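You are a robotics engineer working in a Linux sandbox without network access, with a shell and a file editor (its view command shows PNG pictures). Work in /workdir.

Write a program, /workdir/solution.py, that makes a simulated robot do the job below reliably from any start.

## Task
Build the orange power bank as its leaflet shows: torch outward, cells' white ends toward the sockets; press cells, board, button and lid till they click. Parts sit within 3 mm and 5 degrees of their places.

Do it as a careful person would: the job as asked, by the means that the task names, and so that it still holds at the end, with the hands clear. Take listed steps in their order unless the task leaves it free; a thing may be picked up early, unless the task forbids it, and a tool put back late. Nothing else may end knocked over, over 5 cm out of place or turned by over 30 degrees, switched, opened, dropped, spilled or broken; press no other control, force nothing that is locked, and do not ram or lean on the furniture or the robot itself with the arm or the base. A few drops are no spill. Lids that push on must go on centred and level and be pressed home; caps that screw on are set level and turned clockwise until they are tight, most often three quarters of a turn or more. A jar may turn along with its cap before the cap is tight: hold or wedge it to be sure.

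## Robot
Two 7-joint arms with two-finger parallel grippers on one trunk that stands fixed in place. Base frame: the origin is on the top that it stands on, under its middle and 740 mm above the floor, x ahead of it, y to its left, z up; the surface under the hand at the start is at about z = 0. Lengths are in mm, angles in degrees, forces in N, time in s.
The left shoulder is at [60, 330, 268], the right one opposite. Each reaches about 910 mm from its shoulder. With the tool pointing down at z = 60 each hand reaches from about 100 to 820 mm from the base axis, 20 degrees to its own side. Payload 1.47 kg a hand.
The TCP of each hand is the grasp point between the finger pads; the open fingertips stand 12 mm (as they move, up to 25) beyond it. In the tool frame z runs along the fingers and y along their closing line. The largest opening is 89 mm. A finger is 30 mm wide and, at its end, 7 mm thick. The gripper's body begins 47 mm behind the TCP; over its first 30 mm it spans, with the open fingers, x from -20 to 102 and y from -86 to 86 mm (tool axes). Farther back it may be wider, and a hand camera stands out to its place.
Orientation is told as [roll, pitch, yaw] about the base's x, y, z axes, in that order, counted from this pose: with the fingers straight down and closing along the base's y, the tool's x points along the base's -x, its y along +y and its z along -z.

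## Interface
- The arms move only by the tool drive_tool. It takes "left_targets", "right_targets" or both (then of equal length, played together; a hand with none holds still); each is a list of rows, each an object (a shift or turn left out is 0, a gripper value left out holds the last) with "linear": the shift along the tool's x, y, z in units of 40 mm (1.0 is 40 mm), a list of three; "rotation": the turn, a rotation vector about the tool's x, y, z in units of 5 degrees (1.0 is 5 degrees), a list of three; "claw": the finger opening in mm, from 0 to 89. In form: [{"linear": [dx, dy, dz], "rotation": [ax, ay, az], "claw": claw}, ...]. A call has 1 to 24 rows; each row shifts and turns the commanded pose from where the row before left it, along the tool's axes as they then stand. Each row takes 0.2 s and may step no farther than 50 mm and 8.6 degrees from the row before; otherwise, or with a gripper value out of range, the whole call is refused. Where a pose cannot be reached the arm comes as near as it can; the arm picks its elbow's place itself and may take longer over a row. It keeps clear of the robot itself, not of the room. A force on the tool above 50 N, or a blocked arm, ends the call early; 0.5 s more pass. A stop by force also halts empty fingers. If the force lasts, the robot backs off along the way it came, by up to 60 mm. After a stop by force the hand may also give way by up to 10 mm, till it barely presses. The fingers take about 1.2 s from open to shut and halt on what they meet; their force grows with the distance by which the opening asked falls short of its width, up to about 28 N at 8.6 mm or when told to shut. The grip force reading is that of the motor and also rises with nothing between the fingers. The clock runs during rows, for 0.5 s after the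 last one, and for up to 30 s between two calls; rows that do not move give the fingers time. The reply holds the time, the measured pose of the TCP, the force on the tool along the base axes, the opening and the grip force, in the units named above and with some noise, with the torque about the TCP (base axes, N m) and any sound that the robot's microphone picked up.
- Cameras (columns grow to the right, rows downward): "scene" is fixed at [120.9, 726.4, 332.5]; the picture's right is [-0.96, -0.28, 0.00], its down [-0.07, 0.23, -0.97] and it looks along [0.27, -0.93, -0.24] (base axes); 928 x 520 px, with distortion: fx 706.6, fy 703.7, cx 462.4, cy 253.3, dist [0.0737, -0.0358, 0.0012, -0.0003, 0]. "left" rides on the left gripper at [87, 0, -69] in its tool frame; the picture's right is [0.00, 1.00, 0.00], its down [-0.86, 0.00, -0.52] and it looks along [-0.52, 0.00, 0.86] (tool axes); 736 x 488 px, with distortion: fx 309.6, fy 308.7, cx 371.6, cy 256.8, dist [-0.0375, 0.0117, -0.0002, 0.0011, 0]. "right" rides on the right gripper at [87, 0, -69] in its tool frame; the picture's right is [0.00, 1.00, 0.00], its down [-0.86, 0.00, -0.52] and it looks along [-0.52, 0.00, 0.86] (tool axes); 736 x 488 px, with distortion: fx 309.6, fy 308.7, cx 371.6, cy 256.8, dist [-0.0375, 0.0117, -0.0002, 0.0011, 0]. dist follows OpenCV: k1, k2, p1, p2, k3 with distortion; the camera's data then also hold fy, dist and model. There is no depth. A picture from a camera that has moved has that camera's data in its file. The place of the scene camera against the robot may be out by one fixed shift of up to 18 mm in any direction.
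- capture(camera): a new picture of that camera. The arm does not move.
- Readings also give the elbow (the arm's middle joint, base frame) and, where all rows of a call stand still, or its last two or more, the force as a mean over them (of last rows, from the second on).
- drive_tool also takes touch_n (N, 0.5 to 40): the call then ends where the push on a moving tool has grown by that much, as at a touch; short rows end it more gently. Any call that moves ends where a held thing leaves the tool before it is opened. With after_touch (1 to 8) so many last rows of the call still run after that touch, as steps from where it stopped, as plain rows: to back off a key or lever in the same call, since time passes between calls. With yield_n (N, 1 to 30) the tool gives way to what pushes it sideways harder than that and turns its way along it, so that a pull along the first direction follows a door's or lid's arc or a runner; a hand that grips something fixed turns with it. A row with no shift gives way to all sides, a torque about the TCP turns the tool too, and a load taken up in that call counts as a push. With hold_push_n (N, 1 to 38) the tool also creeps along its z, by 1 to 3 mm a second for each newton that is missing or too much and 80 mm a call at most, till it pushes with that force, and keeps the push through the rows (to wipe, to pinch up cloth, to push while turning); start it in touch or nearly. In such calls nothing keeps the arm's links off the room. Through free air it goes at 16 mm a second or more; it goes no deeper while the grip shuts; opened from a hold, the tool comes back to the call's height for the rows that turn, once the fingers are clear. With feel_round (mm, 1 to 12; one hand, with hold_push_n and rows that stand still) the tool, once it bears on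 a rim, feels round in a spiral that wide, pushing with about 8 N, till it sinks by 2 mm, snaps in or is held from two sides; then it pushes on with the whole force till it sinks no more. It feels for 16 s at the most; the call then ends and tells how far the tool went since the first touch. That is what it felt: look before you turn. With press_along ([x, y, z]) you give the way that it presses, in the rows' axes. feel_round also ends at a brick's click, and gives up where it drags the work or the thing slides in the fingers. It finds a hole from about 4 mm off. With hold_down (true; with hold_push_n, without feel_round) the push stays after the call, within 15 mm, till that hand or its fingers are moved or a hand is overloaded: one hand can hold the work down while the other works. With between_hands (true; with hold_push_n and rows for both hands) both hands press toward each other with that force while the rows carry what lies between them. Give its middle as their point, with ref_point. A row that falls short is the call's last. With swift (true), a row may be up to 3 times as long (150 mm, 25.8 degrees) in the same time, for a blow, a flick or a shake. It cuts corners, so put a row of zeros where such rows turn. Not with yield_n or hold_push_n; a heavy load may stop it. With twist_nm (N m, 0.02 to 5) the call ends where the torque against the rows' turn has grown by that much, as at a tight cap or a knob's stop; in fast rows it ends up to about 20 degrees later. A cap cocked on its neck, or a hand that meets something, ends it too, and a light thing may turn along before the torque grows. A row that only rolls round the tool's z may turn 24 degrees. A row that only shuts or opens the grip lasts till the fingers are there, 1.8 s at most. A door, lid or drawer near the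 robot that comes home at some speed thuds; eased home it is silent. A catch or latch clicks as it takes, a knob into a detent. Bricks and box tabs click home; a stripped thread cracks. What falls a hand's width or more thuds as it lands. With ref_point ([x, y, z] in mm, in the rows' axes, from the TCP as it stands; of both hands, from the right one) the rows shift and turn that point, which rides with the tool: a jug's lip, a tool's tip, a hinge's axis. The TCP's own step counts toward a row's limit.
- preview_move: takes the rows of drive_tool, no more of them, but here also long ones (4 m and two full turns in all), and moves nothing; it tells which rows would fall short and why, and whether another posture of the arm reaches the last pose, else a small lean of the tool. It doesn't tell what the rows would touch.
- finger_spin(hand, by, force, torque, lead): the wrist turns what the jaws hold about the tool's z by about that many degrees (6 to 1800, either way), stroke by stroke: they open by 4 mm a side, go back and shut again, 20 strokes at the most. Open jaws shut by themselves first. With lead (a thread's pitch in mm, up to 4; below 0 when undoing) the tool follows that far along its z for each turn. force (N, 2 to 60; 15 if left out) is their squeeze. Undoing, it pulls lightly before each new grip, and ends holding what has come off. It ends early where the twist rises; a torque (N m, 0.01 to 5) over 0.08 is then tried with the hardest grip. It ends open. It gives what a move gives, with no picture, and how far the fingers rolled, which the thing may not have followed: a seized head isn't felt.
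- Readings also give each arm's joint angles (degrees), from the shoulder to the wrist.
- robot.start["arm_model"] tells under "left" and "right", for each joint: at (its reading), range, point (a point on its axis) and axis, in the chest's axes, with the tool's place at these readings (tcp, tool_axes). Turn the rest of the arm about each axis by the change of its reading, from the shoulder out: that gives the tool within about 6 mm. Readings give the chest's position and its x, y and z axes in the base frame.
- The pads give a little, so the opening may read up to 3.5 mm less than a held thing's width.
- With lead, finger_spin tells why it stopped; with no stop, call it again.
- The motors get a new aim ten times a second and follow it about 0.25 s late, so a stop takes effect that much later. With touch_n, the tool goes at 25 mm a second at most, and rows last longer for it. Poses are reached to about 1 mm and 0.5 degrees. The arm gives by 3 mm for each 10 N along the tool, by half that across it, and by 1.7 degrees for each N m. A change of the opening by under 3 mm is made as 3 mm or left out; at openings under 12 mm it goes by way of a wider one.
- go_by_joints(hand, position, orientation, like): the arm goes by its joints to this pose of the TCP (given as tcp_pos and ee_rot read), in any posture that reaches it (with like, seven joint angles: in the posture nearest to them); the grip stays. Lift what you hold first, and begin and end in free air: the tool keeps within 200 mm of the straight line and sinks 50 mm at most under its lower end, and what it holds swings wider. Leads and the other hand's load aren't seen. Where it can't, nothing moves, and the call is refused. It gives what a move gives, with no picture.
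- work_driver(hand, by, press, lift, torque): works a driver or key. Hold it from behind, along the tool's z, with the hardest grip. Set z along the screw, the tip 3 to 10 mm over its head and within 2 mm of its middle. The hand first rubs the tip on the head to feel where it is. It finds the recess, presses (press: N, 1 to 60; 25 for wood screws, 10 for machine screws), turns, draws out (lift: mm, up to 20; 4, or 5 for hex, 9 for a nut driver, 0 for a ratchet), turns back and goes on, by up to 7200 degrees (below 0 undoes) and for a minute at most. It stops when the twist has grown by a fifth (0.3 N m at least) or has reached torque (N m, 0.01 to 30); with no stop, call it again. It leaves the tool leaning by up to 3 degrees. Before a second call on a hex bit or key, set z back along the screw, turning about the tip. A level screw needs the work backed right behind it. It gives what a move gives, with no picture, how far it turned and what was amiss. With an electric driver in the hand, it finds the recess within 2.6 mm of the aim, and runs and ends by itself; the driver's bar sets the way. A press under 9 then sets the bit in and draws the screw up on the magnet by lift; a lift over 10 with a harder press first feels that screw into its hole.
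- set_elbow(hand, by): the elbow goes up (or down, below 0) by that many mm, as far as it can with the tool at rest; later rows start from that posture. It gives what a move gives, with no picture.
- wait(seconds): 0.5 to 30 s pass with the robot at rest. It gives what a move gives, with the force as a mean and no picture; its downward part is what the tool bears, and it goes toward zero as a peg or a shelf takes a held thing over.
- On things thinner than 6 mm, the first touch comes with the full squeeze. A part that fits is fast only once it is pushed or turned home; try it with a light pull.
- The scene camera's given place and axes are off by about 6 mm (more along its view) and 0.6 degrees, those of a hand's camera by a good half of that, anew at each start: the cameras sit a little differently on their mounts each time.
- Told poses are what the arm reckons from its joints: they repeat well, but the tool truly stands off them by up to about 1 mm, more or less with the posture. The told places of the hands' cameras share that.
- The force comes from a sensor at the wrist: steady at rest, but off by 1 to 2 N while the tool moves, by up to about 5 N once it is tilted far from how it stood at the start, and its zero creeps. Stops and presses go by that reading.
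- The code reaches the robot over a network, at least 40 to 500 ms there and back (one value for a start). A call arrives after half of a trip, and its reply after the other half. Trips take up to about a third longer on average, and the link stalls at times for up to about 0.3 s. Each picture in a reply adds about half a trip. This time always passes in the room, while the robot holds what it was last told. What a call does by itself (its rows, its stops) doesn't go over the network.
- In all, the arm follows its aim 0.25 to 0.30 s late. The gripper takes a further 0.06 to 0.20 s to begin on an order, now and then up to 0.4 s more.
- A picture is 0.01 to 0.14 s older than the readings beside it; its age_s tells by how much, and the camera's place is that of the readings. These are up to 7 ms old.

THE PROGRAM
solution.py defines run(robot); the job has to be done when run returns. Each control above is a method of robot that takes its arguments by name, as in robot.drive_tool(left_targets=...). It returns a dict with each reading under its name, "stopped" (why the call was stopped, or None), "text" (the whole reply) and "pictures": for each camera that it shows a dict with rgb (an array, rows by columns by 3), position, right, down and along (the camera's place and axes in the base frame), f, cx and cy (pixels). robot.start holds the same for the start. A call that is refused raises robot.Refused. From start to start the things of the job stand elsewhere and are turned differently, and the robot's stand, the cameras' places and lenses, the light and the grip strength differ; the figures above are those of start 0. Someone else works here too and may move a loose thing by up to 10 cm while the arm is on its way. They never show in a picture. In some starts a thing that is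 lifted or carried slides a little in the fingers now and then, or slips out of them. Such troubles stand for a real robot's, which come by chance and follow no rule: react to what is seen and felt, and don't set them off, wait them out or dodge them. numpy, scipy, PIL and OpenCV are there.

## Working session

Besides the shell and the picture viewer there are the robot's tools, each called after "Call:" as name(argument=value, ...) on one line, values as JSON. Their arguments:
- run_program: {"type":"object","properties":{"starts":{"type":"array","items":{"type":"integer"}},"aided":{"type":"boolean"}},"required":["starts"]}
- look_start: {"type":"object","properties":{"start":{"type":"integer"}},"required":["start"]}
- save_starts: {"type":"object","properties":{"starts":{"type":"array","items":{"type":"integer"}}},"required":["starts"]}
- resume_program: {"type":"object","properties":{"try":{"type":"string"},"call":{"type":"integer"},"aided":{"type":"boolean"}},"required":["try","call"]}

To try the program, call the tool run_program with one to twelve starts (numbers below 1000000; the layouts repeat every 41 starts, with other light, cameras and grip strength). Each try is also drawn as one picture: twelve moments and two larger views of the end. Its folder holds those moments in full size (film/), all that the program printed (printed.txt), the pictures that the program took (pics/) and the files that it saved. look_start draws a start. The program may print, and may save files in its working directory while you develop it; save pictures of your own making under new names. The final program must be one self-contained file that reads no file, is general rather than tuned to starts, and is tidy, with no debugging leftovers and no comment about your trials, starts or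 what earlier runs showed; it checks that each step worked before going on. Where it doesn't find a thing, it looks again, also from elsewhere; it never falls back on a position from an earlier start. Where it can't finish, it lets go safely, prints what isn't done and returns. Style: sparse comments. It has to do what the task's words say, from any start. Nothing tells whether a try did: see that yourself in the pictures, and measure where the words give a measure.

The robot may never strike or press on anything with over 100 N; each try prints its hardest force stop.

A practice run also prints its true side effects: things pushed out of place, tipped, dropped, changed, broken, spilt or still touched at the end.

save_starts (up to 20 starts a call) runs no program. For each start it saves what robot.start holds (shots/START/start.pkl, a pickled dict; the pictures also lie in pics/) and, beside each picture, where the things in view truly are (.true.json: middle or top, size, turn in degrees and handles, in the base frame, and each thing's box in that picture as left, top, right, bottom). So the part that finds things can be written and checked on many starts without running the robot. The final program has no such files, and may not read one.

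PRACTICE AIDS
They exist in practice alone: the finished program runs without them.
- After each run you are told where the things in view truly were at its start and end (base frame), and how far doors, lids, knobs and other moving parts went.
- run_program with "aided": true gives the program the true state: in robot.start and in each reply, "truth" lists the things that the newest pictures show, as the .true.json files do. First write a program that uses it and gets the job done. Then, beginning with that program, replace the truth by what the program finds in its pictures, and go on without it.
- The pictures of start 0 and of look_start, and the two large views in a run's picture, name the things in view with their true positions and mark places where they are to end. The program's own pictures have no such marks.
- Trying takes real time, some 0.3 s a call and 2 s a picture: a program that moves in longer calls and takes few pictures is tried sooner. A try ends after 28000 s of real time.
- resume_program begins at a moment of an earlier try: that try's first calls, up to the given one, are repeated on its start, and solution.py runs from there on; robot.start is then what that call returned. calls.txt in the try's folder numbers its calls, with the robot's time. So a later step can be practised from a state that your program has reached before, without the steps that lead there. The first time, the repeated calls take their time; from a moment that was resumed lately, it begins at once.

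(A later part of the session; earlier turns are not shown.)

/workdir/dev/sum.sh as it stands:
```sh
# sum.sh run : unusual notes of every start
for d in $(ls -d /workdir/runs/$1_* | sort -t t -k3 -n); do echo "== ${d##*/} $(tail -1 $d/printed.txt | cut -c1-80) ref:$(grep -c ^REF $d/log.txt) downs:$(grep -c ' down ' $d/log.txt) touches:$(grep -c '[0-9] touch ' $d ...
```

Call:
run_program(starts=[96,97,98,99,100,101,123,124,125,126], aided=true)

```text
start 96: the program ran to its end; ended at 833 s after 510 calls; force stops 0; side effects: none; picture: runs/056_start96/film.png
truly, at the start (base frame, mm): orange bank shell middle [302.0, -113.0, 6.0], turned -81.0 degrees; white torch plate middle [275.0, -258.0, 15.0], turned -92.0 degrees; blue contact plate middle [274.0, -296.0, 15.0], turned -92.0 degrees; black socket plate middle [273.0, -333.0, 15.0], turned -92.0 degrees; grey foam pad middle [410.0, -319.0, 15.0], turned -91.0 degrees; grey foam pad middle [472.0, -320.0, 15.0], turned -91.0 degrees; green battery cell middle [121.0, 38.0, 9.0], turned -146.0 degrees; green battery cell middle [443.0, -26.0, 9.0], turned 30.0 degrees; green battery cell middle [456.0, -162.0, 9.0], turned -53.0 degrees; green battery cell middle [130.0, -151.0, 9.0], turned 63.0 degrees; red power board middle [345.0, -281.0, 17.0], turned -90.0 degrees; yellow push button middle [236.0, -187.0, 7.0], turned 153.0 degrees; orange bank lid middle [313.0, 145.0, 7.0], turned -7.0 degrees; foam pad rest middle [441.0, -319.0, 7.0], turned -91.0 degrees; power board rest middle [345.0, -280.0, 7.0], turned -90.0 degrees; leaflet middle [611.0, -167.0, 133.0], turned -90.0 degrees
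truly, at the end (base frame, mm): orange bank shell middle [301.0, -118.0, 6.0], turned -81.0 degrees; white torch plate middle [287.0, -28.0, 14.0], turned -81.0 degrees; blue contact plate middle [299.0, -102.0, 14.0], turned -82.0 degrees; grey foam pad middle [293.0, -65.0, 23.0], turned 99.0 degrees; green battery cell middle [315.0, -135.0, 12.0], turned -81.0 degrees; green battery cell middle [304.0, -63.0, 12.0], turned -81.0 degrees; green battery cell middle [282.0, -67.0, 12.0], turned -81.0 degrees; green battery cell middle [293.0, -138.0, 12.0], turned -81.0 degrees; yellow push button middle [310.0, -180.0, 21.0], turned -178.0 degrees; orange bank lid middle [301.0, -118.0, 20.0], turned -81.0 degrees; purple back cover middle [325.0, 450.0, 35.0], turned -90.0 degrees; leaflet middle [619.0, 450.0, 133.0], turned -90.0 degrees; clamped phone middle [329.0, 450.0, 19.0], turned -90.0 degrees
DONE

start 97: the program ran to its end; ended at 979 s after 618 calls; force stops 0; side effects: none; picture: runs/056_start97/film.png
truly, at the start (base frame, mm): orange bank shell middle [125.0, -138.0, 6.0], turned -100.0 degrees; white torch plate middle [241.0, -241.0, 15.0], turned -90.0 degrees; blue contact plate middle [241.0, -279.0, 15.0], turned -90.0 degrees; black socket plate middle [241.0, -317.0, 15.0], turned -90.0 degrees; grey foam pad middle [324.0, -378.0, 15.0], turned -107.0 degrees; grey foam pad middle [384.0, -396.0, 15.0], turned -107.0 degrees; green battery cell middle [201.0, -22.0, 9.0], turned 83.0 degrees; green battery cell middle [231.0, -166.0, 9.0], turned -116.0 degrees; green battery cell middle [303.0, 133.0, 9.0], turned -50.0 degrees; green battery cell middle [372.0, -154.0, 9.0], turned 55.0 degrees;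 red power board middle [428.0, -259.0, 17.0], turned -120.0 degrees; yellow push button middle [149.0, -258.0, 7.0], turned 1.0 degrees; orange bank lid middle [405.0, -41.0, 7.0], turned 5.0 degrees; leaflet middle [620.0, -115.0, 133.0], turned -92.0 degrees; foam pad rest middle [354.0, -387.0, 7.0], turned -107.0 degrees; grey plate rest middle [241.0, -279.0, 5.0], turned -90.0 degrees
truly, at the end (base frame, mm): orange bank shell middle [77.0, -136.0, 6.0], turned -145.0 degrees; red power board middle [19.0, -178.0, 14.0], turned -144.0 degrees; yellow push button middle [26.0, -173.0, 21.0], turned 151.0 degrees; orange bank lid middle [77.0, -136.0, 20.0], turned -145.0 degrees; leaflet middle [619.0, 450.0, 133.0], turned -90.0 degrees
DONE

start 98: the program ran to its end; ended at 649 s after 485 calls; force stops 0; side effects: none; picture: runs/056_start98/film.png
truly, at the start (base frame, mm): orange bank shell middle [361.0, -339.0, 6.0], turned -100.0 degrees; white torch plate middle [147.0, -425.0, 15.0], turned -92.0 degrees; blue contact plate middle [145.0, -463.0, 15.0], turned -92.0 degrees; black socket plate middle [144.0, -501.0, 15.0], turned -92.0 degrees; grey foam pad middle [413.0, -515.0, 15.0], turned -94.0 degrees; grey foam pad middle [474.0, -519.0, 15.0], turned -94.0 degrees; green battery cell middle [271.0, -237.0, 9.0], turned -1.0 degrees; green battery cell middle [186.0, -354.0, 9.0], turned 31.0 degrees; green battery cell middle [163.0, -221.0, 9.0], turned -76.0 degrees; green battery cell middle [256.0, -59.0, 9.0], turned -26.0 degrees; red power board middle [237.0, -424.0, 17.0], turned -81.0 degrees; yellow push button middle [297.0, -549.0, 7.0], turned 133.0 degrees; orange bank lid middle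 [353.0, -626.0, 7.0], turned -12.0 degrees; white cell rest middle [305.0, -155.0, 3.0], turned -90.0 degrees; grey plate rest middle [145.0, -463.0, 5.0], turned -92.0 degrees; purple back cover middle [325.0, 250.0, 35.0], turned -90.0 degrees
truly, at the end (base frame, mm): orange bank shell middle [358.0, -336.0, 6.0], turned -101.0 degrees; white torch plate middle [376.0, -248.0, 14.0], turned -102.0 degrees; blue contact plate middle [362.0, -320.0, 14.0], turned -102.0 degrees; black socket plate middle [340.0, -425.0, 14.0], turned -101.0 degrees; grey foam pad middle [416.0, -516.0, 15.0], turned -95.0 degrees; grey foam pad middle [476.0, -520.0, 15.0], turned -94.0 degrees; green battery cell middle [358.0, -282.0, 12.0], turned -101.0 degrees; green battery cell middle [365.0, -357.0, 12.0], turned -102.0 degrees; green battery cell middle [343.0, -353.0, 12.0], turned -101.0 degrees; green battery cell middle [379.0, -286.0, 12.0], turned -101.0 degrees; red power board middle [344.0, -406.0, 14.0], turned -102.0 degrees; yellow push button middle [346.0, -398.0, 21.0], turned 133.0 degrees; orange bank lid middle [353.0, -626.0, 7.0], turned -12.0 degrees; red scrap tray middle [380.0, 405.0, 10.0], turned -90.0 degrees; port board rest middle [265.0, 385.0, 7.0], turned -90.0 degrees; purple back cover middle [325.0, 250.0, 35.0], turned -90.0 degrees
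TROUBLE the pad cannot be set down

start 99: the program ran to its end; ended at 1030 s after 622 calls; force stops 0; side effects: none; picture: runs/056_start99/film.png
truly, at the start (base frame, mm): orange bank shell middle [358.0, -394.0, 6.0], turned -178.0 degrees; white torch plate middle [177.0, -440.0, 15.0], turned -103.0 degrees; blue contact plate middle [169.0, -477.0, 15.0], turned -103.0 degrees; black socket plate middle [160.0, -514.0, 15.0], turned -103.0 degrees; grey foam pad middle [434.0, -552.0, 15.0], turned -77.0 degrees; grey foam pad middle [494.0, -538.0, 15.0], turned -77.0 degrees; green battery cell middle [329.0, -238.0, 9.0], turned -150.0 degrees; green battery cell middle [329.0, -38.0, 9.0], turned 103.0 degrees; green battery cell middle [432.0, -76.0, 9.0], turned 162.0 degrees; green battery cell middle [201.0, -286.0, 9.0], turned -4.0 degrees; red power board middle [318.0, -511.0, 17.0], turned -88.0 degrees; yellow push button middle [488.0, -433.0, 7.0], turned 77.0 degrees; orange bank lid middle [449.0, -229.0, 7.0], turned -79.0 degrees; leaflet middle [618.0, -254.0, 133.0], turned -91.0 degrees; leaflet middle [619.0, 250.0, 133.0], turned -90.0 degrees; grey plate rest middle [169.0, -477.0, 5.0], turned -103.0 degrees
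truly, at the end (base frame, mm): orange bank shell middle [357.0, -391.0, 6.0], turned -178.0 degrees; white torch plate middle [448.0, -389.0, 14.0], turned -178.0 degrees; blue contact plate middle [374.0, -391.0, 14.0], turned -178.0 degrees; black socket plate middle [267.0, -394.0, 14.0], turned -178.0 degrees; grey foam pad middle [410.0, -390.0, 23.0], turned -178.0 degrees; grey foam pad middle [338.0, -392.0, 23.0], turned 2.0 degrees; green battery cell middle [410.0, -379.0, 12.0], turned -178.0 degrees; green battery cell middle [338.0, -403.0, 12.0], turned -178.0 degrees; green battery cell middle [411.0, -401.0, 12.0], turned -179.0 degrees; green battery cell middle [338.0, -381.0, 12.0], turned -178.0 degrees; red power board middle [286.0, -394.0, 14.0], turned -178.0 degrees; yellow push button middle [294.0, -393.0, 21.0], turned 60.0 degrees; orange bank lid middle [357.0, -391.0, 20.0], turned -178.0 degrees; purple back cover middle [325.0, 250.0, 35.0], turned -90.0 degrees; leaflet middle [619.0, 250.0, 133.0], turned -90.0 degrees; clamped phone middle [329.0, 250.0, 19.0], turned -90.0 degrees
DONE

start 100: the program ran to its end; ended at 672 s after 513 calls; force stops 0; side effects: none; picture: runs/056_start100/film.png
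truly, at the start (base frame, mm): orange bank shell middle [293.0, -115.0, 6.0], turned 122.0 degrees; white torch plate middle [241.0, -271.0, 15.0], turned -97.0 degrees; blue contact plate middle [237.0, -309.0, 15.0], turned -97.0 degrees; black socket plate middle [232.0, -346.0, 15.0], turned -97.0 degrees; grey foam pad middle [320.0, -407.0, 15.0], turned -61.0 degrees; grey foam pad middle [374.0, -377.0, 15.0], turned -61.0 degrees; green battery cell middle [346.0, 171.0, 9.0], turned -156.0 degrees; green battery cell middle [99.0, -174.0, 9.0], turned 93.0 degrees; green battery cell middle [163.0, 32.0, 9.0], turned 84.0 degrees; green battery cell middle [456.0, 55.0, 9.0], turned 39.0 degrees; red power board middle [361.0, -284.0, 17.0], turned -92.0 degrees; yellow push button middle [489.0, -164.0, 7.0], turned -70.0 degrees; orange bank lid middle [413.0, -138.0, 7.0], turned -85.0 degrees; leaflet middle [619.0, -146.0, 133.0], turned -88.0 degrees; foam pad rest middle [347.0, -392.0, 7.0], turned -61.0 degrees; power board rest middle [361.0, -283.0, 7.0], turned -92.0 degrees
truly, at the end (base frame, mm): orange bank shell middle [293.0, -114.0, 6.0], turned 122.0 degrees; white torch plate middle [342.0, -191.0, 14.0], turned 122.0 degrees; blue contact plate middle [302.0, -128.0, 14.0], turned 122.0 degrees; black socket plate middle [245.0, -37.0, 14.0], turned 122.0 degrees; green battery cell middle [331.0, -153.0, 12.0], turned 122.0 degrees; green battery cell middle [274.0, -104.0, 12.0], turned 122.0 degrees; green battery cell middle [292.0, -92.0, 12.0], turned 122.0 degrees; green battery cell middle [312.0, -165.0, 12.0], turned 122.0 degrees; red power board middle [255.0, -54.0, 14.0], turned 123.0 degrees; yellow push button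 middle [260.0, -61.0, 21.0], turned -138.0 degrees; orange bank lid middle [293.0, -114.0, 20.0], turned 122.0 degrees; purple back cover middle [325.0, 450.0, 35.0], turned -90.0 degrees; leaflet middle [619.0, 450.0, 133.0], turned -90.0 degrees; clamped phone middle [329.0, 450.0, 19.0], turned -90.0 degrees; red scrap tray middle [380.0, 605.0, 10.0], turned -90.0 degrees; port board rest middle [265.0, 585.0, 7.0], turned -90.0 degrees
DONE

start 101: the program ran to its end; ended at 881 s after 582 calls; force stops 0; side effects: none; picture: runs/056_start101/film.png
truly, at the start (base frame, mm): orange bank shell middle [130.0, -109.0, 6.0], turned 95.0 degrees; white torch plate middle [263.0, -255.0, 15.0], turned -102.0 degrees; blue contact plate middle [255.0, -293.0, 15.0], turned -102.0 degrees; black socket plate middle [247.0, -330.0, 15.0], turned -102.0 degrees; grey foam pad middle [413.0, -330.0, 15.0], turned -85.0 degrees; grey foam pad middle [475.0, -325.0, 15.0], turned -85.0 degrees; green battery cell middle [355.0, 120.0, 9.0], turned -8.0 degrees; green battery cell middle [267.0, -65.0, 9.0], turned 39.0 degrees; green battery cell middle [252.0, 69.0, 13.0], turned -153.0 degrees; green battery cell middle [454.0, 83.0, 9.0], turned -121.0 degrees; red power board middle [352.0, -147.0, 17.0], turned -107.0 degrees; yellow push button middle [364.0, -54.0, 7.0], turned 130.0 degrees; orange bank lid middle [472.0, -130.0, 7.0], turned -96.0 degrees; foam pad rest middle [444.0, -328.0, 7.0], turned -85.0 degrees; leaflet middle [619.0, -130.0, 133.0], turned -90.0 degrees; power board rest middle [352.0, -146.0, 7.0], turned -107.0 degrees
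truly, at the end (base frame, mm): orange bank shell middle [129.0, -126.0, 6.0], turned 94.0 degrees; yellow push button middle [125.0, -63.0, 21.0], turned 147.0 degrees; orange bank lid middle [129.0, -126.0, 20.0], turned 94.0 degrees; purple back cover middle [325.0, 450.0, 35.0], turned -90.0 degrees; leaflet middle [619.0, 450.0, 133.0], turned -90.0 degrees; clamped phone middle [329.0, 450.0, 19.0], turned -90.0 degrees; red scrap tray middle [380.0, 605.0, 10.0], turned -90.0 degrees; port board rest middle [265.0, 585.0, 7.0], turned -90.0 degrees
DONE

start 123: the program ran to its end; ended at 863 s after 561 calls; force stops 0; side effects: none; picture: runs/056_start123/film.png
truly, at the start (base frame, mm): orange bank shell middle [265.0, -91.0, 6.0], turned -22.0 degrees; white torch plate middle [197.0, -272.0, 15.0], turned -84.0 degrees; blue contact plate middle [200.0, -310.0, 15.0], turned -84.0 degrees; black socket plate middle [204.0, -348.0, 15.0], turned -84.0 degrees; grey foam pad middle [414.0, -305.0, 15.0], turned -90.0 degrees; grey foam pad middle [476.0, -305.0, 15.0], turned -90.0 degrees; green battery cell middle [274.0, 172.0, 9.0], turned -159.0 degrees; green battery cell middle [124.0, -39.0, 9.0], turned 173.0 degrees; green battery cell middle [203.0, -30.0, 9.0], turned -18.0 degrees; green battery cell middle [360.0, 73.0, 9.0], turned -111.0 degrees; red power board middle [299.0, -207.0, 17.0], turned -82.0 degrees; yellow push button middle [342.0, -270.0, 7.0], turned -123.0 degrees; orange bank lid middle [449.0, -82.0, 7.0], turned -71.0 degrees; foam pad rest middle [445.0, -305.0, 7.0], turned -90.0 degrees; leaflet middle [615.0, -147.0, 133.0], turned -91.0 degrees; white cell rest middle [229.0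, 46.0, 3.0], turned -105.0 degrees
truly, at the end (base frame, mm): orange bank shell middle [269.0, -92.0, 6.0], turned -23.0 degrees; white torch plate middle [185.0, -57.0, 14.0], turned -23.0 degrees; blue contact plate middle [253.0, -85.0, 14.0], turned -23.0 degrees; green battery cell middle [224.0, -61.0, 12.0], turned -23.0 degrees; green battery cell middle [290.0, -89.0, 12.0], turned -23.0 degrees; green battery cell middle [282.0, -110.0, 12.0], turned -23.0 degrees; green battery cell middle [215.0, -81.0, 12.0], turned -23.0 degrees; red power board middle [334.0, -120.0, 14.0], turned -22.0 degrees; yellow push button middle [327.0, -117.0, 21.0], turned -67.0 degrees; orange bank lid middle [269.0, -92.0, 20.0], turned -23.0 degrees; purple back cover middle [325.0, 450.0, 35.0], turned -90.0 degrees; leaflet middle [619.0, 450.0, 133.0], turned -90.0 degrees; clamped phone middle [329.0, 450.0, 19.0], turned -90.0 degrees; red scrap tray middle [380.0, 605.0, 10.0], turned -90.0 degrees; port board rest middle [265.0, 585.0, 7.0], turned -90.0 degrees
DONE

start 124: the program ran to its end; ended at 1091 s after 675 calls; force stops 0; side effects: none; picture: runs/056_start124/film.png
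truly, at the start (base frame, mm): orange bank shell middle [266.0, -167.0, 6.0], turned -5.0 degrees; white torch plate middle [227.0, -338.0, 15.0], turned -99.0 degrees; blue contact plate middle [221.0, -375.0, 15.0], turned -99.0 degrees; black socket plate middle [216.0, -413.0, 15.0], turned -99.0 degrees; grey foam pad middle [418.0, -359.0, 15.0], turned -87.0 degrees; grey foam pad middle [480.0, -357.0, 15.0], turned -87.0 degrees; green battery cell middle [277.0, -263.0, 9.0], turned 17.0 degrees; green battery cell middle [475.0, -51.0, 9.0], turned 105.0 degrees; green battery cell middle [164.0, 18.0, 9.0], turned -40.0 degrees; green battery cell middle [260.0, 78.0, 9.0], turned 175.0 degrees; red power board middle [321.0, -345.0, 17.0], turned -76.0 degrees; yellow push button middle [450.0, -472.0, 7.0], turned 137.0 degrees; orange bank lid middle [408.0, -182.0, 7.0], turned -89.0 degrees; white cell rest middle [305.0, -5.0, 3.0], turned -90.0 degrees; leaflet middle [622.0, -166.0, 133.0], turned -91.0 degrees; foam pad rest middle [449.0, -358.0, 7.0], turned -87.0 degrees
truly, at the end (base frame, mm): orange bank shell middle [269.0, -162.0, 6.0], turned -4.0 degrees; red power board middle [340.0, -166.0, 14.0], turned -3.0 degrees; yellow push button middle [332.0, -166.0, 21.0], turned 84.0 degrees; orange bank lid middle [269.0, -162.0, 20.0], turned -4.0 degrees
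DONE

start 125: the program ran to its end; ended at 1826 s after 1186 calls; force stops 0; side effects: none; picture: runs/056_start125/film.png
truly, at the start (base frame, mm): orange bank shell middle [125.0, -162.0, 6.0], turned -100.0 degrees; white torch plate middle [257.0, -269.0, 15.0], turned -96.0 degrees; blue contact plate middle [253.0, -307.0, 15.0], turned -96.0 degrees; black socket plate middle [249.0, -345.0, 15.0], turned -96.0 degrees; grey foam pad middle [359.0, -370.0, 15.0], turned -95.0 degrees; grey foam pad middle [421.0, -376.0, 15.0], turned -95.0 degrees; green battery cell middle [419.0, -67.0, 9.0], turned 85.0 degrees; green battery cell middle [155.0, 92.0, 9.0], turned -54.0 degrees; green battery cell middle [248.0, -189.0, 9.0], turned 109.0 degrees; green battery cell middle [308.0, -117.0, 9.0], turned -85.0 degrees; red power board middle [435.0, -191.0, 17.0], turned -71.0 degrees; yellow push button middle [371.0, -277.0, 7.0], turned -64.0 degrees; orange bank lid middle [453.0, 148.0, 7.0], turned 15.0 degrees; leaflet middle [619.0, -130.0, 133.0], turned -90.0 degrees; foam pad rest middle [390.0, -373.0, 7.0], turned -95.0 degrees; power board rest middle [435.0, -190.0, 7.0], turned -71.0 degrees
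truly, at the end (base frame, mm): orange bank shell middle [235.0, -233.0, 8.0], turned 43.0 degrees; black socket plate middle [256.0, -118.0, 1.0], turned -28.0 degrees; red power board middle [287.0, -184.0, 16.0], turned 44.0 degrees; yellow push button middle [281.0, -189.0, 23.0], turned -127.0 degrees; orange bank lid middle [234.0, -232.0, 22.0], turned 42.0 degrees; leaflet middle [619.0, 450.0, 133.0], turned -90.0 degrees
DONE

start 126: the program ran to its end; ended at 1553 s after 746 calls; force stops 0; side effects: none; picture: runs/056_start126/film.png
truly, at the start (base frame, mm): orange bank shell middle [235.0, -368.0, 6.0], turned 42.0 degrees; white torch plate middle [218.0, -506.0, 15.0], turned -103.0 degrees; blue contact plate middle [210.0, -543.0, 15.0], turned -103.0 degrees; black socket plate middle [202.0, -580.0, 15.0], turned -103.0 degrees; grey foam pad middle [364.0, -555.0, 15.0], turned -90.0 degrees; grey foam pad middle [426.0, -555.0, 15.0], turned -90.0 degrees; green battery cell middle [81.0, -501.0, 9.0], turned 64.0 degrees; green battery cell middle [277.0, -89.0, 9.0], turned 140.0 degrees; green battery cell middle [433.0, -459.0, 9.0], turned -94.0 degrees; red power board middle [295.0, -540.0, 17.0], turned -93.0 degrees; yellow push button middle [214.0, -647.0, 7.0], turned -47.0 degrees; orange bank lid middle [372.0, -382.0, 7.0], turned -89.0 degrees; leaflet middle [569.0, 200.0, 133.0], turned -90.0 degrees; white cell rest middle [255.0, -205.0, 3.0], turned -90.0 degrees; grey plate rest middle [210.0, -543.0, 5.0], turned -103.0 degrees; purple back cover middle [275.0, 200.0, 35.0], turned -90.0 degrees
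truly, at the end (base frame, mm): orange bank shell middle [236.0, -365.0, 6.0], turned 43.0 degrees; white torch plate middle [170.0, -426.0, 14.0], turned 43.0 degrees; blue contact plate middle [224.0, -376.0, 14.0], turned 43.0 degrees; black socket plate middle [302.0, -303.0, 14.0], turned 43.0 degrees; grey foam pad middle [364.0, -555.0, 15.0], turned -90.0 degrees; grey foam pad middle [426.0, -555.0, 15.0], turned -90.0 degrees; green battery cell middle [257.0, -360.0, 12.0], turned 43.0 degrees; green battery cell middle [204.0, -409.0, 12.0], turned 43.0 degrees; green battery cell middle [189.0, -393.0, 12.0], turned 43.0 degrees; green battery cell middle [405.0, -356.0, 9.0], turned -89.0 degrees; red power board middle [295.0, -540.0, 17.0], turned -93.0 degrees; yellow push button middle [214.0, -647.0, 7.0], turned -47.0 degrees; orange bank lid middle [370.0, -382.0, 7.0], turned -89.0 degrees; red scrap tray middle [330.0, 355.0, 10.0], turned -90.0 degrees; leaflet middle [569.0, 200.0, 133.0], turned -90.0 degrees; port board rest middle [215.0, 335.0, 7.0], turned -90.0 degrees
TROUBLE the cell cannot be brought to its place
```

```bash
cd /workdir && H=40 sh dev/sum.sh 056 | grep -v -E "would fall short|relay none|tool went since|slid " | cut -c1-130 | uniq -c -f1 | cut -c5-
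```

```text
  1 == 056_start96 DONE ref:0 downs:12 touches:7
  1 #472 SLIDE lid [-0.67 -1.04 4.9 0. ] w 46.4
  1 == 056_start97 DONE ref:2 downs:14 touches:7
  1 #27 plan shell -40 0 -45 left cost 34 price 0 [ 124.57 -136.7 ] lift 0.0
  1 #373 plan relay left cost 79 price 31 [ 149.41 -256. ] lift 0.0
  1 ODD #544 go_by_joints left ['stopped (left hand): the held thing left the tool; the commanded pose is now the measured one']
  1 #544 again the lid slipped out of the fingers
  1 == 056_start98 TROUBLE the pad cannot be set down ref:7 downs:9 touches:6
  1 #38 stock 3 1 {'torch plate': 1}
  1 #75 SLIDE torch plate [ 0.4 -0.77 2.03 0. ] w 2.5
  1 #377 SLIDE board [1.1 0.57 2.62 0. ] w 31.2
  1 ODD #466 drive_tool right ['stopped in row 3 (right hand): the held thing left the tool; the commanded pose is now the measured on
  1 #467 SLIDE pad [ 0.08 -1.56 23.65 0. ] w 34.8
  1 #472 again the pad sits badly in the fingers
  1 == 056_start99 DONE ref:4 downs:12 touches:7
  1 #38 stock 3 1 {'pad': 2}
  1 ODD #114 go_by_joints right ['stopped (right hand): the held thing left the tool; the commanded pose is now the measured one']
  1 #114 SLIDE contact plate [ 6.88 -0.39 36.98 0. ] w 0.0
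  1 #114 again the contact plate slipped out of the fingers
  1 #307 SLIDE cell [ 0.32 0.11 30.1 0. ] w 18.1
  1 ODD #308 go_by_joints right ['stopped (right hand): the held thing left the tool; the commanded pose is now the measured one']
  1 #308 SLIDE cell [ 3.17 0.56 13. 0. ] w 9.9
  1 #308 again the cell slipped out of the fingers
  1 == 056_start100 DONE ref:4 downs:13 touches:6
  1 ODD #403 drive_tool right ['stopped in row 3 (right hand): the held thing left the tool; the commanded pose is now the measured on
  1 ODD #439 drive_tool right ['stopped in row 3 (right hand): the held thing left the tool; the commanded pose is now the measured on
  1 == 056_start101 DONE ref:4 downs:13 touches:6
  1 #27 plan shell 0 -20 0 left cost 15 price 0 [ 129.53 -109.44] lift 0.0
  1 #305 again the cell is not where it was
  1 ODD #455 drive_tool left ['stopped in row 3 (left hand): the held thing left the tool; the commanded pose is now the measured one'
  1 #460 SLIDE pad [0.19 0.33 2.32 0. ] w 36.4
  1 == 056_start123 DONE ref:2 downs:14 touches:7
  1 #145 again the cell is not where it was
  2 #447 again the right hand cannot come down there
  1 #533 SLIDE lid [-0.27 -0.12 4.4 0. ] w 46.4
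  1 == 056_start124 DONE ref:0 downs:12 touches:7
  1 #32 stock 5 1 {'cell': 1}
  1 ODD #227 drive_tool left ['stopped in row 1 (left hand): the held thing left the tool; the commanded pose is now the measured one'
  1 #227 SLIDE cell [0.41 0.24 3.1 0. ] w 10.1
  1 #227 again the cell slipped out of the fingers
  1 #253 stock 7 1 {'cell': 1}
  1 ODD #285 go_by_joints left ['stopped (left hand): the held thing left the tool; the commanded pose is now the measured one']
  1 #285 again the cell slipped out of the fingers
  1 #310 stock 7 1 {'cell': 1}
  1 == 056_start125 DONE ref:1 downs:31 touches:19
  1 #26 plan shell 20 20 15 left cost 44 price 30 [ 124.42 -162.4 ] lift 0.0
  1 #35 again the shell is not where it was
  1 #47 plan shell 0 -40 0 left cost 39 price 18 [146.29 -65.45] lift 0.0
  1 #356 SLIDE board [-0.53 0.15 3.9 0. ] w 31.1
  1 #478 again the board does not click
  1 #504 again the shell is not where it was
  1 #523 stock 5 0 {'button': 1, 'pad': 2, 'lid': 1}
  1 #536 stock 9 0 {'button': 1}
  2 #603 again the board does not click
  1 #710 again the shell is not where it was
  1 ODD #724 go_by_joints left ['the left upper arm leant on something, up to 6 N']
  1 #729 stock 5 0 {'button': 1, 'pad': 2, 'lid': 1}
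  1 ODD #739 go_by_joints left ['heard: pop']
  1 #742 stock 9 0 {}
  1 #747 again the shell is not where it was
  2 #854 again the button lies askew
  1 #982 SLIDE pad [-0.85 0.06 2.16 0. ] w 36.6
  1 #1104 again the lid does not click
  1 #1104 plan relay left cost 9 price 0 [ 228.08 -241.82] lift 0.0
  1 == 056_start126 TROUBLE the cell cannot be brought to its place ref:3 downs:6 touches:3
  1 ODD #66 drive_tool right ['stopped in row 5 (right hand): the held thing left the tool; the commanded pose is now the measured one
  1 #66 again the torch plate slipped out of the fingers
  1 #230 again the cell slipped out of the fingers
  1 ODD #232 drive_tool right ['stopped in row 1 (right hand): the held thing left the tool; the commanded pose is now the measured on
  1 #325 SLIDE cell [0.96 0.03 2.32 0. ] w 18.1
  1 ODD #429 go_by_joints right ['stopped (right hand): the held thing left the tool; the commanded pose is now the measured one']
  1 #429 again the cell slipped out of the fingers
 10 #452 again the cell cannot be brought to its place
```

```bash
cd /workdir && show(){ awk -v a=$2 -v b=$3 '{n=($1==">>"||$1=="ODD")?substr($2,2)+0:substr($1,2)+0; if (n>=a&&n<=b&&$1!="ODD"&&$2!="capture"&&$2!="preview_move") print}' runs/$1/log.txt | sed -E 's/ +/ /g; s/ M=\[[^]]*\]//; s/ q=\[[^]]*\]//; s/ like=\[[^]]*\]//' | cut -c1-${W:-230}; }; declare -f show > dev/show.sh; show 056_start98 455 486; echo; show 056_start100 400 408; echo; show 056_start101 452 461
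```

```text
#456 go_by_joints right {} t=620.1 p=[411.1, -509.5, 81.0] r=[0.2, -0.7, -94.2] F=[0.6, 0.1, -0.3] w=50.7 g=0.0 dq=1.5
#457 go_by_joints right {} t=621.2 p=[447.8, -567.9, 80.7] r=[0.2, -0.5, -94.2] F=[0.3, 0.2, -0.5] w=50.7 g=0.1 dq=1.2
#458 wait None {'seconds': 0.5}
#460 go_by_joints right {} t=623.4 p=[410.6, -508.9, 80.8] r=[0.3, -0.6, -94.2] F=[0.2, -0.2, -0.5] w=50.7 g=0.0 dq=2.2
#461 wait None {'seconds': 0.5}
>> #462 sight pad [ 1.79 2.75 -1.97 4.01 -0.62 0.21] 0.61 | true-fit [-0.1 -3.1 -2.6] 0 tilt 0
#463 drive_tool right {} t=625.7 p=[412.1, -511.6, 58.2] r=[4.3, -1.1, -94.2] F=[0.5, 0.0, -0.4] w=50.7 g=0.1
#464 drive_tool right {'touch_n': 5} t=628.0 p=[411.6, -510.8, 36.1] r=[4.3, -1.0, -94.2] F=[0.5, -0.2, -0.4] w=50.7 g=0.0
#465 drive_tool right {} t=629.6 p=[412.3, -511.3, 38.3] r=[4.4, -1.0, -94.2] F=[-0.3, 0.4, 3.3] w=35.5 g=3.1
>> #465 shut pad [ 0.11 0.9 -1.79 -0.07 0.11 0.19] (35.5, 3.1, array([-0.3, 0.4, 3.3])) 
#466 drive_tool right {} t=630.7 p=[411.9, -511.7, 45.8] r=[4.3, -1.1, -94.2] F=[0.6, -0.1, -0.3] w=34.8 g=0.1 ['stopped in row 3 (right hand): the held thing left the tool; the commanded pose is now the measured one']
#467 drive_tool right {} t=631.7 p=[411.7, -511.4, 69.5] r=[4.3, -1.0, -94.2] F=[0.5, 0.1, -0.3] w=34.8 g=0.1
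>> #467 SLIDE pad [ 0.08 -1.56 23.65 0. ] w 34.8
#468 go_by_joints right {} t=633.7 p=[369.0, -282.8, 84.1] r=[0.0, -0.1, -101.4] F=[0.7, 0.0, -0.6] w=34.8 g=0.1 dq=0.7
#470 drive_tool right {} t=634.6 p=[368.9, -282.9, 84.1] r=[0.0, 0.0, -101.3] F=[0.5, 0.0, -0.6] w=34.8 g=0.1
#471 wait None {'seconds': 0.5}
>> #472 load pad [ 1.81 -0. 2.12 -0. -1.87 0. ] 0.11 | true-fit [ 47.5 -230.7 -52.6] 6 tilt 0
>> #472 load pad [ 2.11 -0. 1.59 -0. -2.73 0. ] 0.11 | true-fit [ 47.5 -230.4 -52.1] 6 tilt 0
>> #472 again the pad sits badly in the fingers
#473 drive_tool right {'touch_n': 4} t=641.4 p=[369.1, -283.0, 42.2] r=[-0.1, -0.1, -101.3] F=[0.3, -0.2, 0.5] w=34.8 g=0.4 ["stopped in row 17 (right hand): the force on the tool changed by as much as was asked; the commanded pos
#474 drive_tool right {} t=643.0 p=[369.0, -283.0, 42.2] r=[-0.1, -0.1, -101.3] F=[0.2, 0.0, -0.5] w=44.8 g=0.1
#475 drive_tool right {} t=644.3 p=[368.6, -283.1, 56.3] r=[0.0, 0.0, -101.3] F=[0.5, 0.0, -0.5] w=44.8 g=0.0
#476 drive_tool right {} t=645.3 p=[368.4, -283.1, 84.0] r=[0.0, 0.0, -101.3] F=[0.3, -0.1, -0.3] w=44.8 g=0.1
#477 go_by_joints right {} t=647.2 p=[574.2, -308.0, 325.2] r=[8.3, 2.8, -97.1] F=[0.0, -0.5, -0.7] w=44.8 g=0.0 dq=3.0
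#478 go_by_joints right {} t=649.1 p=[517.0, -269.5, 667.4] r=[32.2, -13.9, -94.9] F=[0.4, 0.0, -0.6] w=44.8 g=0.1 dq=3.1

>> #400 sight pad [-0.09 -0.39 -0.21 -0. 0. 0.29] 0.87 | true-fit [ 0.1 -0.2 0.2] 0 tilt 0
#401 drive_tool right {} t=536.7 p=[373.8, -376.8, 55.7] r=[0.0, 0.2, -61.1] F=[-0.5, 0.0, 0.3] w=50.8 g=0.1
#402 drive_tool right {'touch_n': 5} t=539.2 p=[373.9, -376.2, 34.4] r=[0.0, 0.1, -61.1] F=[-0.6, -0.3, -0.2] w=50.8 g=0.1
#403 drive_tool right {} t=541.3 p=[373.9, -376.3, 34.5] r=[0.0, 0.1, -61.1] F=[-0.8, -0.2, 0.3] w=37.6 g=7.7 ['stopped in row 3 (right hand): the held thing left the tool; the commanded pose is now the measured one']
#404 drive_tool right {} t=542.6 p=[374.0, -376.3, 34.8] r=[0.0, 0.1, -61.1] F=[-0.6, -0.1, 0.5] w=35.6 g=6.0
>> #404 shut pad [ 0.34 0.33 -1.03 -0. 0.1 0.01] (35.6, 6.0, array([-0.6, -0.1, 0.5])) 
#405 drive_tool right {} t=544.2 p=[374.1, -376.8, 52.1] r=[0.0, 0.1, -61.1] F=[-0.5, -0.2, -0.3] w=35.6 g=5.6
#406 drive_tool right {} t=545.3 p=[373.9, -376.8, 76.6] r=[0.0, 0.0, -61.1] F=[-0.6, -0.1, -0.4] w=35.6 g=5.9
#407 go_by_joints right {} t=546.9 p=[409.6, -304.2, 63.2] r=[2.3, 8.8, -50.1] F=[-0.5, -0.1, -0.2] w=35.6 g=5.3 dq=0.9
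#408 go_by_joints right {} t=548.1 p=[460.7, -221.4, 108.7] r=[14.0, 12.7, -38.0] F=[-0.7, -0.2, -0.1] w=35.6 g=5.6 dq=10.7

>> #452 sight pad [-0.18 0.12 -0.38 -0. 0. -0.12] 0.8 | true-fit [-0.3 0.3 0.3] 0 tilt 0
#453 drive_tool left {} t=692.5 p=[412.4, -324.9, 56.9] r=[-0.2, -12.1, -85.2] F=[0.8, -0.7, 0.8] w=50.8 g=0.0
#454 drive_tool left {'touch_n': 5} t=695.1 p=[412.6, -325.0, 34.8] r=[-0.2, -12.1, -85.2] F=[0.7, -1.1, 0.9] w=50.8 g=0.1
#455 drive_tool left {} t=697.7 p=[413.2, -324.8, 34.7] r=[-0.3, -11.9, -85.2] F=[0.6, -1.5, 0.4] w=38.0 g=7.1 ['stopped in row 3 (left hand): the held thing left the tool; the commanded pose is now the measured one']
#456 drive_tool left {} t=699.1 p=[413.2, -324.8, 35.0] r=[-0.3, -12.0, -85.2] F=[0.5, -1.4, 1.4] w=36.4 g=5.1
>> #456 shut pad [ 0.55 0.34 0.03 0.26 -0. -0.21] (36.4, 5.1, array([ 0.5, -1.4, 1.4])) 
#457 drive_tool left {} t=700.8 p=[413.0, -324.8, 52.1] r=[-0.3, -12.0, -85.2] F=[0.6, -1.1, 0.2] w=36.4 g=4.9
#458 drive_tool left {} t=702.0 p=[412.8, -324.6, 76.5] r=[-0.3, -12.0, -85.2] F=[0.5, -1.0, 0.2] w=36.4 g=5.0
#459 go_by_joints left {} t=706.3 p=[302.8, -268.2, 83.5] r=[6.1, 9.7, 102.7] F=[0.4, -1.1, 0.6] w=36.4 g=4.8 dq=0.7
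#460 go_by_joints left {} t=710.3 p=[133.5, -175.5, 98.4] r=[0.1, -12.1, -85.3] F=[0.6, -1.1, 0.4] w=36.4 g=5.3 dq=0.9
>> #460 SLIDE pad [0.19 0.33 2.32 0. ] w 36.4
#461 go_by_joints left {} t=711.3 p=[133.3, -175.7, 85.8] r=[0.0, -12.0, -85.3] F=[0.7, -1.2, 0.4] w=36.4 g=5.0 dq=0.9
```

```bash
cd /workdir && grep -E '^>>|^ODD' runs/056_start125/log.txt | sed -E 's/ +/ /g; s/^>> //' | awk '{n=substr($1,2)+0; if (n<=760) print}' | grep -v -E " paint | way | lens |would fall" | cut -c1-120 | awk '{n=substr($1,2)+0; if (n<170 || n>335) print}'
```

```text
#15 calibrated left 0.98 [ 0.19 -2.62 4.93 -0.16 -0.07 0.06]
#26 stock 3 1 {}
#26 plan shell 20 20 15 left cost 44 price 30 [ 124.42 -162.4 ] lift 0.0
#35 sight shell [ 6.18 5.71 0.91 -0. 0. 0.46] 0.38 | true-fit [ 18.1 104.5 -0.9] -0 tilt 0
#35 again the shell is not where it was
#47 stock 3 1 {}
#47 plan shell 0 -40 0 left cost 39 price 18 [146.29 -65.45] lift 0.0
#56 sight shell [-0.48 0.51 0.75 0. -0. -0.22] 0.92 | true-fit [ 0.1 0.1 -0.7] -0 tilt 0
#59 shut shell [-0.22 0.37 -0.43 -0.05 -0.1 -0.25] (46.2, 23.0, array([-0.1, 0.1, 0. ])) 
#66 down shell [-0.76 -0.4 -0.8 -0.01 -0.1 -0.04] -4 
#69 plan torch plate left cost 48 price 0 [ 256.64 -269.7 ] lift 0.0
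#82 sight torch plate [-0.02 0.3 -0.42 -0. -0.12 -0.52] 0.95 | true-fit [0.1 0.7 0.3] 0 tilt 0
#85 shut torch plate [ 0.11 -0.42 -0.26 -0.1 0.1 -0.06] (2.2, 24.3, array([ 0.4, -0.1, -0.1])) 
#92 load torch plate [ 0.01 -0.37 0.22 -0.18 0. -0.01] 0.99 | true-fit [ 0.8 0.2 -0.1] 0 tilt 0
#92 shell [-0.67 0.59 0.66 0.01 -0.02 -0.09] 0.98 | true-fit [ 0. -0.1 -0.7] -0 tilt 0
#95 shell [-0.14 -0.2 -0.1 0.01 0. -0.04] 0.96 | true-fit [ 0.2 -0.3 -0.6] -0 tilt 0
#97 feel torch plate [ 0.2 -0.44 -8.72 0.1 -0.1 0.13] 0 
ODD #98 drive_tool left ['the left tool went since the first touch: [0.5, -3.2, 0.0]']
#98 down torch plate [1.7 3.56 0.48 0.1 0.1 0.23] -1.5 
#100 shell [ 3.23 1.12 0.04 0.01 0. -0.26] 0.97 | true-fit [-0.4 0.1 -0.6] 0 tilt 0
#100 slot torch plate 0.4 0.1
#107 shell [ 3.78 -0.41 0.09 0.01 -0.01 -0.09] 0.97 | true-fit [-0.3 0.7 -0.7] 0 tilt 0
#107 check torch plate [ 0.23 -0.18 0.18 -0.1 0.09 0.02] 0.95 | true-fit [ 0. -0.1 -0.1] 0 tilt 0
#107 ==== STEP 1 contact plate real 248s
#107 plan contact plate left cost 48 price 0 [ 252.2 -308.91] lift 0.0
#120 sight contact plate [-1.42 0.86 0.23 -0. -0.47 -5.84] 0.92 | true-fit [-0.1 0.5 -0.2] 0 tilt 0
#123 shut contact plate [ 0.15 0.09 0.35 -0. -0.1 -0.24] (2.2, 24.8, array([-0.1, -0.1, 0.2])) 
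#130 load contact plate [ 0. -0.67 -0.16 -0.16 0.01 -0. ] 0.95 | true-fit [0.6 0.4 0. ] 0 tilt 0
#130 shell [-0.37 -0.03 -0.01 0. -0.01 0.01] 0.97 | true-fit [-0.3 0.4 -0.7] 0 tilt 0
#133 shell [ 0.15 -0.01 0.04 -0. -0.01 0. ] 0.97 | true-fit [-0.3 0.5 -0.7] 0 tilt 0
#137 down contact plate [ 0.49 0.35 -0.07 0.1 0.1 -0.11] -1.5 
#139 shell [ 0.1 0.13 -0.22 0.01 -0. -0.03] 0.97 | true-fit [-0.4 0.6 -0.5] 0 tilt 0
#139 slot contact plate 0.2 0.4
#146 shell [-0.03 -0.03 -0.13 0. -0.01 0. ] 0.96 | true-fit [-0.4 0.6 -0.4] 0 tilt 0
#146 check contact plate [ 0.5 0.09 0.12 0.05 -0.05 0.02] 0.85 | true-fit [-0.3 0.6 0.3] 0 tilt 0
#146 ==== STEP 2 socket plate real 297s
#146 plan socket plate left cost 86 price 0 [ 248.17 -345.42] lift 0.0
#159 sight socket plate [-0.84 1.28 0.73 0. 0.7 0.19] 0.99 | true-fit [-0.5 -0.3 -0.8] 0 tilt 0
#162 shut socket plate [-0.05 -0.12 0.08 0. 0.1 -0.03] (2.2, 24.4, array([-0.1, 0. , 0. ])) 
#339 pressed cell [ 1.62 -0.38 0.12 0.3 0.3 0.19] (array([ 0.4, 3.1, 16.9]), 1) 
#341 ==== STEP 7 board real 582s
#341 plan board left cost 55 price 0 [ 435.46 -191.14] lift 0.0
#350 sight board [-0.24 -0.54 -0.37 -0. -0. 0.29] 0.96 | true-fit [0.1 0.1 0.4] -0 tilt 0
#353 shut board [-0.16 -0.1 0.41 -0. -0.1 -0.11] (31.4, 23.5, array([ 0.3, -0.8, 0.2])) 
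#356 SLIDE board [-0.53 0.15 3.9 0. ] w 31.1
#360 load board [-0.04 -0.01 -1.83 -0. -0.88 0. ] 0.75 | true-fit [ 0.4 -0.4 -1.4] 0 tilt 3
#360 shell [ 0.44 -0.23 0.22 -0.01 0. 0.02] 0.96 | true-fit [ 0.6 -0.4 -0.5] 0 tilt 0
#363 shell [ 0.11 0.27 0.26 -0.01 0.01 0.01] 0.97 | true-fit [ 0.4 -0.3 -0.7] 0 tilt 0
#365 down board [-0.05 -0.04 -3.8 0. 0. -0.08] -1.5 
#369 shell [-0.02 -0.08 -0.1 -0.01 -0.02 -0.09] 0.98 | true-fit [-0.6 -0.3 -0.6] 0 tilt 0
#371 down board [-0.07 0.16 -4.1 0. 0.1 -0.18] -1.5 
#375 shell [ 0.31 -0.11 -0.12 -0.01 0. 0.01] 0.98 | true-fit [-0.4 -0. -0.5] 0 tilt 0
#376 down board [-0.3 0.78 -5.13 0. 0. -0.17] -1.5 
#380 load board [-0.13 -0. -1.69 -0. -0.8 0. ] 0.75 | true-fit [ 0.2 -0. -1.2] 0 tilt 3
#380 shell [ 1.52 0.06 0.07 -0.01 -0.01 0.29] 0.96 | true-fit [-0.2 0.5 -0.6] 0 tilt 0
#383 shell [-0.02 0.15 0.06 -0.01 0.02 0.02] 0.97 | true-fit [-0.3 0.5 -0.6] 0 tilt 0
#384 down board [ -0.59 0.18 -13.29 0. 0. 0.14] -1.5 
#388 shell [ 0.03 -0.15 0.08 -0.01 0.03 0. ] 0.96 | true-fit [-0.2 0.5 -0.7] 0 tilt 0
#394 down board [-0.18 -0.32 -4.21 0.1 0.1 -0.36] -1.5 
#398 shell [ 0.31 0.32 -0.01 -0.01 0.01 0.25] 0.96 | true-fit [-0.4 -0.1 -0.7] -0 tilt 0
#404 down board [ 0.07 0.55 -5.02 0. 0.1 -0.11] -1.5 
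#408 load board [-0.21 -0. -1.68 0. -0.72 0. ] 0.87 | true-fit [-0.4 -0.2 -1.5] -0 tilt 3
#408 shell [-3.12 -1.88 -0.07 0.01 -0.01 -0.9 ] 0.97 | true-fit [-0.1 0.5 -0.6] -0 tilt 0
#411 shell [-0.18 0.1 -0.06 0.01 -0.02 0.02] 0.98 | true-fit [-0.3 0.3 -0.6] -0 tilt 0
#415 down board [-0.11 0.5 -4.04 0.1 0.2 0.01] -1.5 
#419 shell [ 2.58 0.12 0.08 -0. 0. 0.12] 0.98 | true-fit [ 0.1 -0.1 -0.7] -0 tilt 0
#427 down board [-0.09 -0.29 -1.96 0.1 0.2 0.13] -1.5 
#433 shell [-4.79 -0.52 0.88 -0.01 -0.06 -0.29] 0.95 | true-fit [-0.3 0.1 -1.6] -0 tilt 0
#433 check board [ 1.73 0.46 -0.08 0.11 0.12 0.54] 0.93 | true-fit [ 0.2 0.1 -0.6] -1 tilt 0
#438 touch board [ 1.37 0.57 0.47 0.1 0.2 -0.46] [-0.1 -0.8 0.5] 
#451 pressed board [-0.65 0.66 1.07 -0.81 -1.8 -0.37] (array([ 1.6, 8.1, 47.4]), 0) 
#457 touch board [ 1.39 0.45 -1.03 0.1 0.2 -0.46] [ 0. -0.7 0.5] 
#471 pressed board [-2.24 0.64 -0.23 -1. -1.1 -0.16] (array([ 0.5, -1.5, 46.5]), 0) 
#477 touch board [ 0.85 1.45 -5.73 0.1 0.1 -0.16] [ 0.3 -0.9 0.6] 
#478 again the board does not click
#478 plan board left cost 29 price 0 [ 130.68 -180.34] lift 0.0
#491 sight board [-1.17 0.31 -1.16 -0.46 -0.76 0.26] 0.92 | true-fit [-0.2 0.2 0.5] -0 tilt 0
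#494 shut board [-0.36 -0.47 -0.94 -0.06 0.26 0.2 ] (31.4, 24.8, array([ 0.3, -0.8, 0.3])) 
#501 load board [ 2.12 -0.01 1.22 0. 1.48 0. ] 0.62 | true-fit [ 0.2 2.4 -0.8] 1 tilt 1
#501 load board [ 2.58 -0.05 0.83 0.01 1.81 0.01] 0.62 | true-fit [ 0.3 2.8 -0.4] 1 tilt 1
#501 shell [ 0.3 7.48 0.63 0. -0.02 0.04] 0.62 | true-fit [-7.6 1.8 40.8] -0 tilt 1
#504 shell [ 0.42 0.64 0.29 -0. 0.01 -0.06] 0.28 | true-fit [-1.1 0.3 15.5] -0 tilt 1
#504 again the shell is not where it was
#523 stock 5 0 {'button': 1, 'pad': 2, 'lid': 1}
#536 stock 9 0 {'button': 1}
#541 load board [ 0.82 -0.01 -0.16 0. 0.58 0. ] 0.69 | true-fit [-0.3 0.1 -0.7] 1 tilt 3
#541 shell [-0.79 7.11 0.48 0. -0.01 0.77] 0.69 | true-fit [-6.7 -0.6 32.3] -1 tilt 3
#544 shell [-0.6 2.28 0.51 -0. -0.03 0.65] 0.87 | true-fit [-3. -0.8 7.8] -1 tilt 3
#552 down board [ 0.24 -0.37 0.38 0.1 0.5 0.11] -1.5 
#558 shell [ 0.01 -0.32 -2.42 -0.01 0.04 -0.16] 0.95 | true-fit [ 0.3 -0.9 -0.8] -0 tilt 0
#558 check board [ 0.08 0.07 0.07 -0.3 0.1 0.8 ] 0.96 | true-fit [ 0.2 -0.2 0.1] -0 tilt 0
#563 touch board [ 0.14 0.35 -0.42 -0.1 0. -0.05] [ 0.1 -0.5 0.7] 
#577 pressed board [-2.61 0.92 0.38 -1.1 -2.7 -0.08] (array([ 0.7, 0.3, 46.1]), 0) 
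#583 touch board [ 0.32 0.79 -1.82 -0.1 0. -0.05] [ 0. -0.7 0.2] 
#596 pressed board [-2.68 0.99 -0.92 -1.1 -1.1 -0.06] (array([ 0. , -0.5, 45.1]), 0) 
#602 touch board [-0.32 0.4 -6.52 -0.1 0. -0.05] [ 0.1 -0.9 0.7] 
#603 again the board does not click
#603 plan board left cost 17 price 0 [ 148.73 -182.68] lift 0.0
#616 sight board [-3.38 -0.19 -0.03 -0.41 -0.02 0.65] 0.93 | true-fit [-0.1 0.3 0.2] 0 tilt 0
#619 shut board [ 0.52 0.4 -0.6 -0.01 -0.18 0.2 ] (31.4, 25.1, array([ 0.1, -1. , 0.3])) 
#625 load board [ 0.05 -0.01 -0.43 0. 0.54 0. ] 0.67 | true-fit [-0.4 0.7 -1. ] 1 tilt 2
#625 shell [-0.98 8.27 0.46 0. -0.02 0.24] 0.62 | true-fit [-8.1 0.5 35.8] -1 tilt 2
#628 shell [-1.21 2.85 0.85 -0.01 -0.01 -0.06] 0.83 | true-fit [-3.1 -1.2 10.9] -1 tilt 2
#632 down board [ 0.19 -0. 0.35 -0. 0.6 0.22] -1.5 
#638 shell [-0.19 0.17 -1.68 -0.01 0.01 -0.23] 0.97 | true-fit [-0.3 -0.4 -0.4] -0 tilt 0
#638 check board [ 0.12 0.07 0.15 -0.23 -0.09 0.63] 0.95 | true-fit [-0.2 0.3 0.4] 0 tilt 0
#643 touch board [ 0.17 0.49 -0.79 -0.1 0.1 -0.01] [ 0. -0.5 0.5] 
#657 pressed board [-2.41 0.83 0.01 -1.1 -2.6 -0.03] (array([ 0. , 0.3, 45.7]), 0) 
#663 touch board [-0.4 0.64 -2.19 -0.1 0.1 -0.01] [-0.5 -0.3 -0.1] 
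#677 pressed board [-2.5 0.8 -1.49 -1.5 -1.2 -0.03] (array([-0.8, -1. , 45.6]), 0) 
#683 touch board [-0.67 0.1 -6.69 -0.1 0.1 -0.01] [ 0. -0.9 0.2] 
#684 again the board does not click
#684 plan board left cost 9 price 0 [ 160.19 -182.18] lift 0.0
#697 sight board [-3.36 -0.53 -0.01 -0.32 -0.09 1. ] 0.93 | true-fit [-0.2 -0.2 0.5] -0 tilt 0
#700 shut board [ 0.3 0.16 -0.65 -0.02 0.08 -0.01] (31.4, 25.2, array([-0.1, -0.8, 0.1])) 
#707 load board [ 0.22 -0.01 0.01 0. 0.08 0. ] 0.67 | true-fit [-0.4 0.4 -0.7] 1 tilt 2
#707 shell [-0.97 8.26 0.46 0. -0.01 0.07] 0.62 | true-fit [-7.6 0.1 36.2] -0 tilt 2
#710 shell [-1.07 0.15 1.85 -0. -0.03 -0.1 ] 0.35 | true-fit [ 0.1 -1. 10.3] -0 tilt 2
#710 again the shell is not where it was
ODD #724 go_by_joints left ['the left upper arm leant on something, up to 6 N']
#729 stock 5 0 {'button': 1, 'pad': 2, 'lid': 1}
ODD #739 go_by_joints left ['heard: pop']
#742 stock 9 0 {}
#747 load board [ 0.52 -0.01 0.02 0. -5.38 0. ] 0.83 | true-fit [ 0.3 -0.3 -3. ] 1 tilt 8
#747 shell [-0. -0. -0. -0. -0. 0.03] 0.0 | true-fit [ 42.4 -129.9 -0.8] 156 tilt 5
#747 again the shell is not where it was
```

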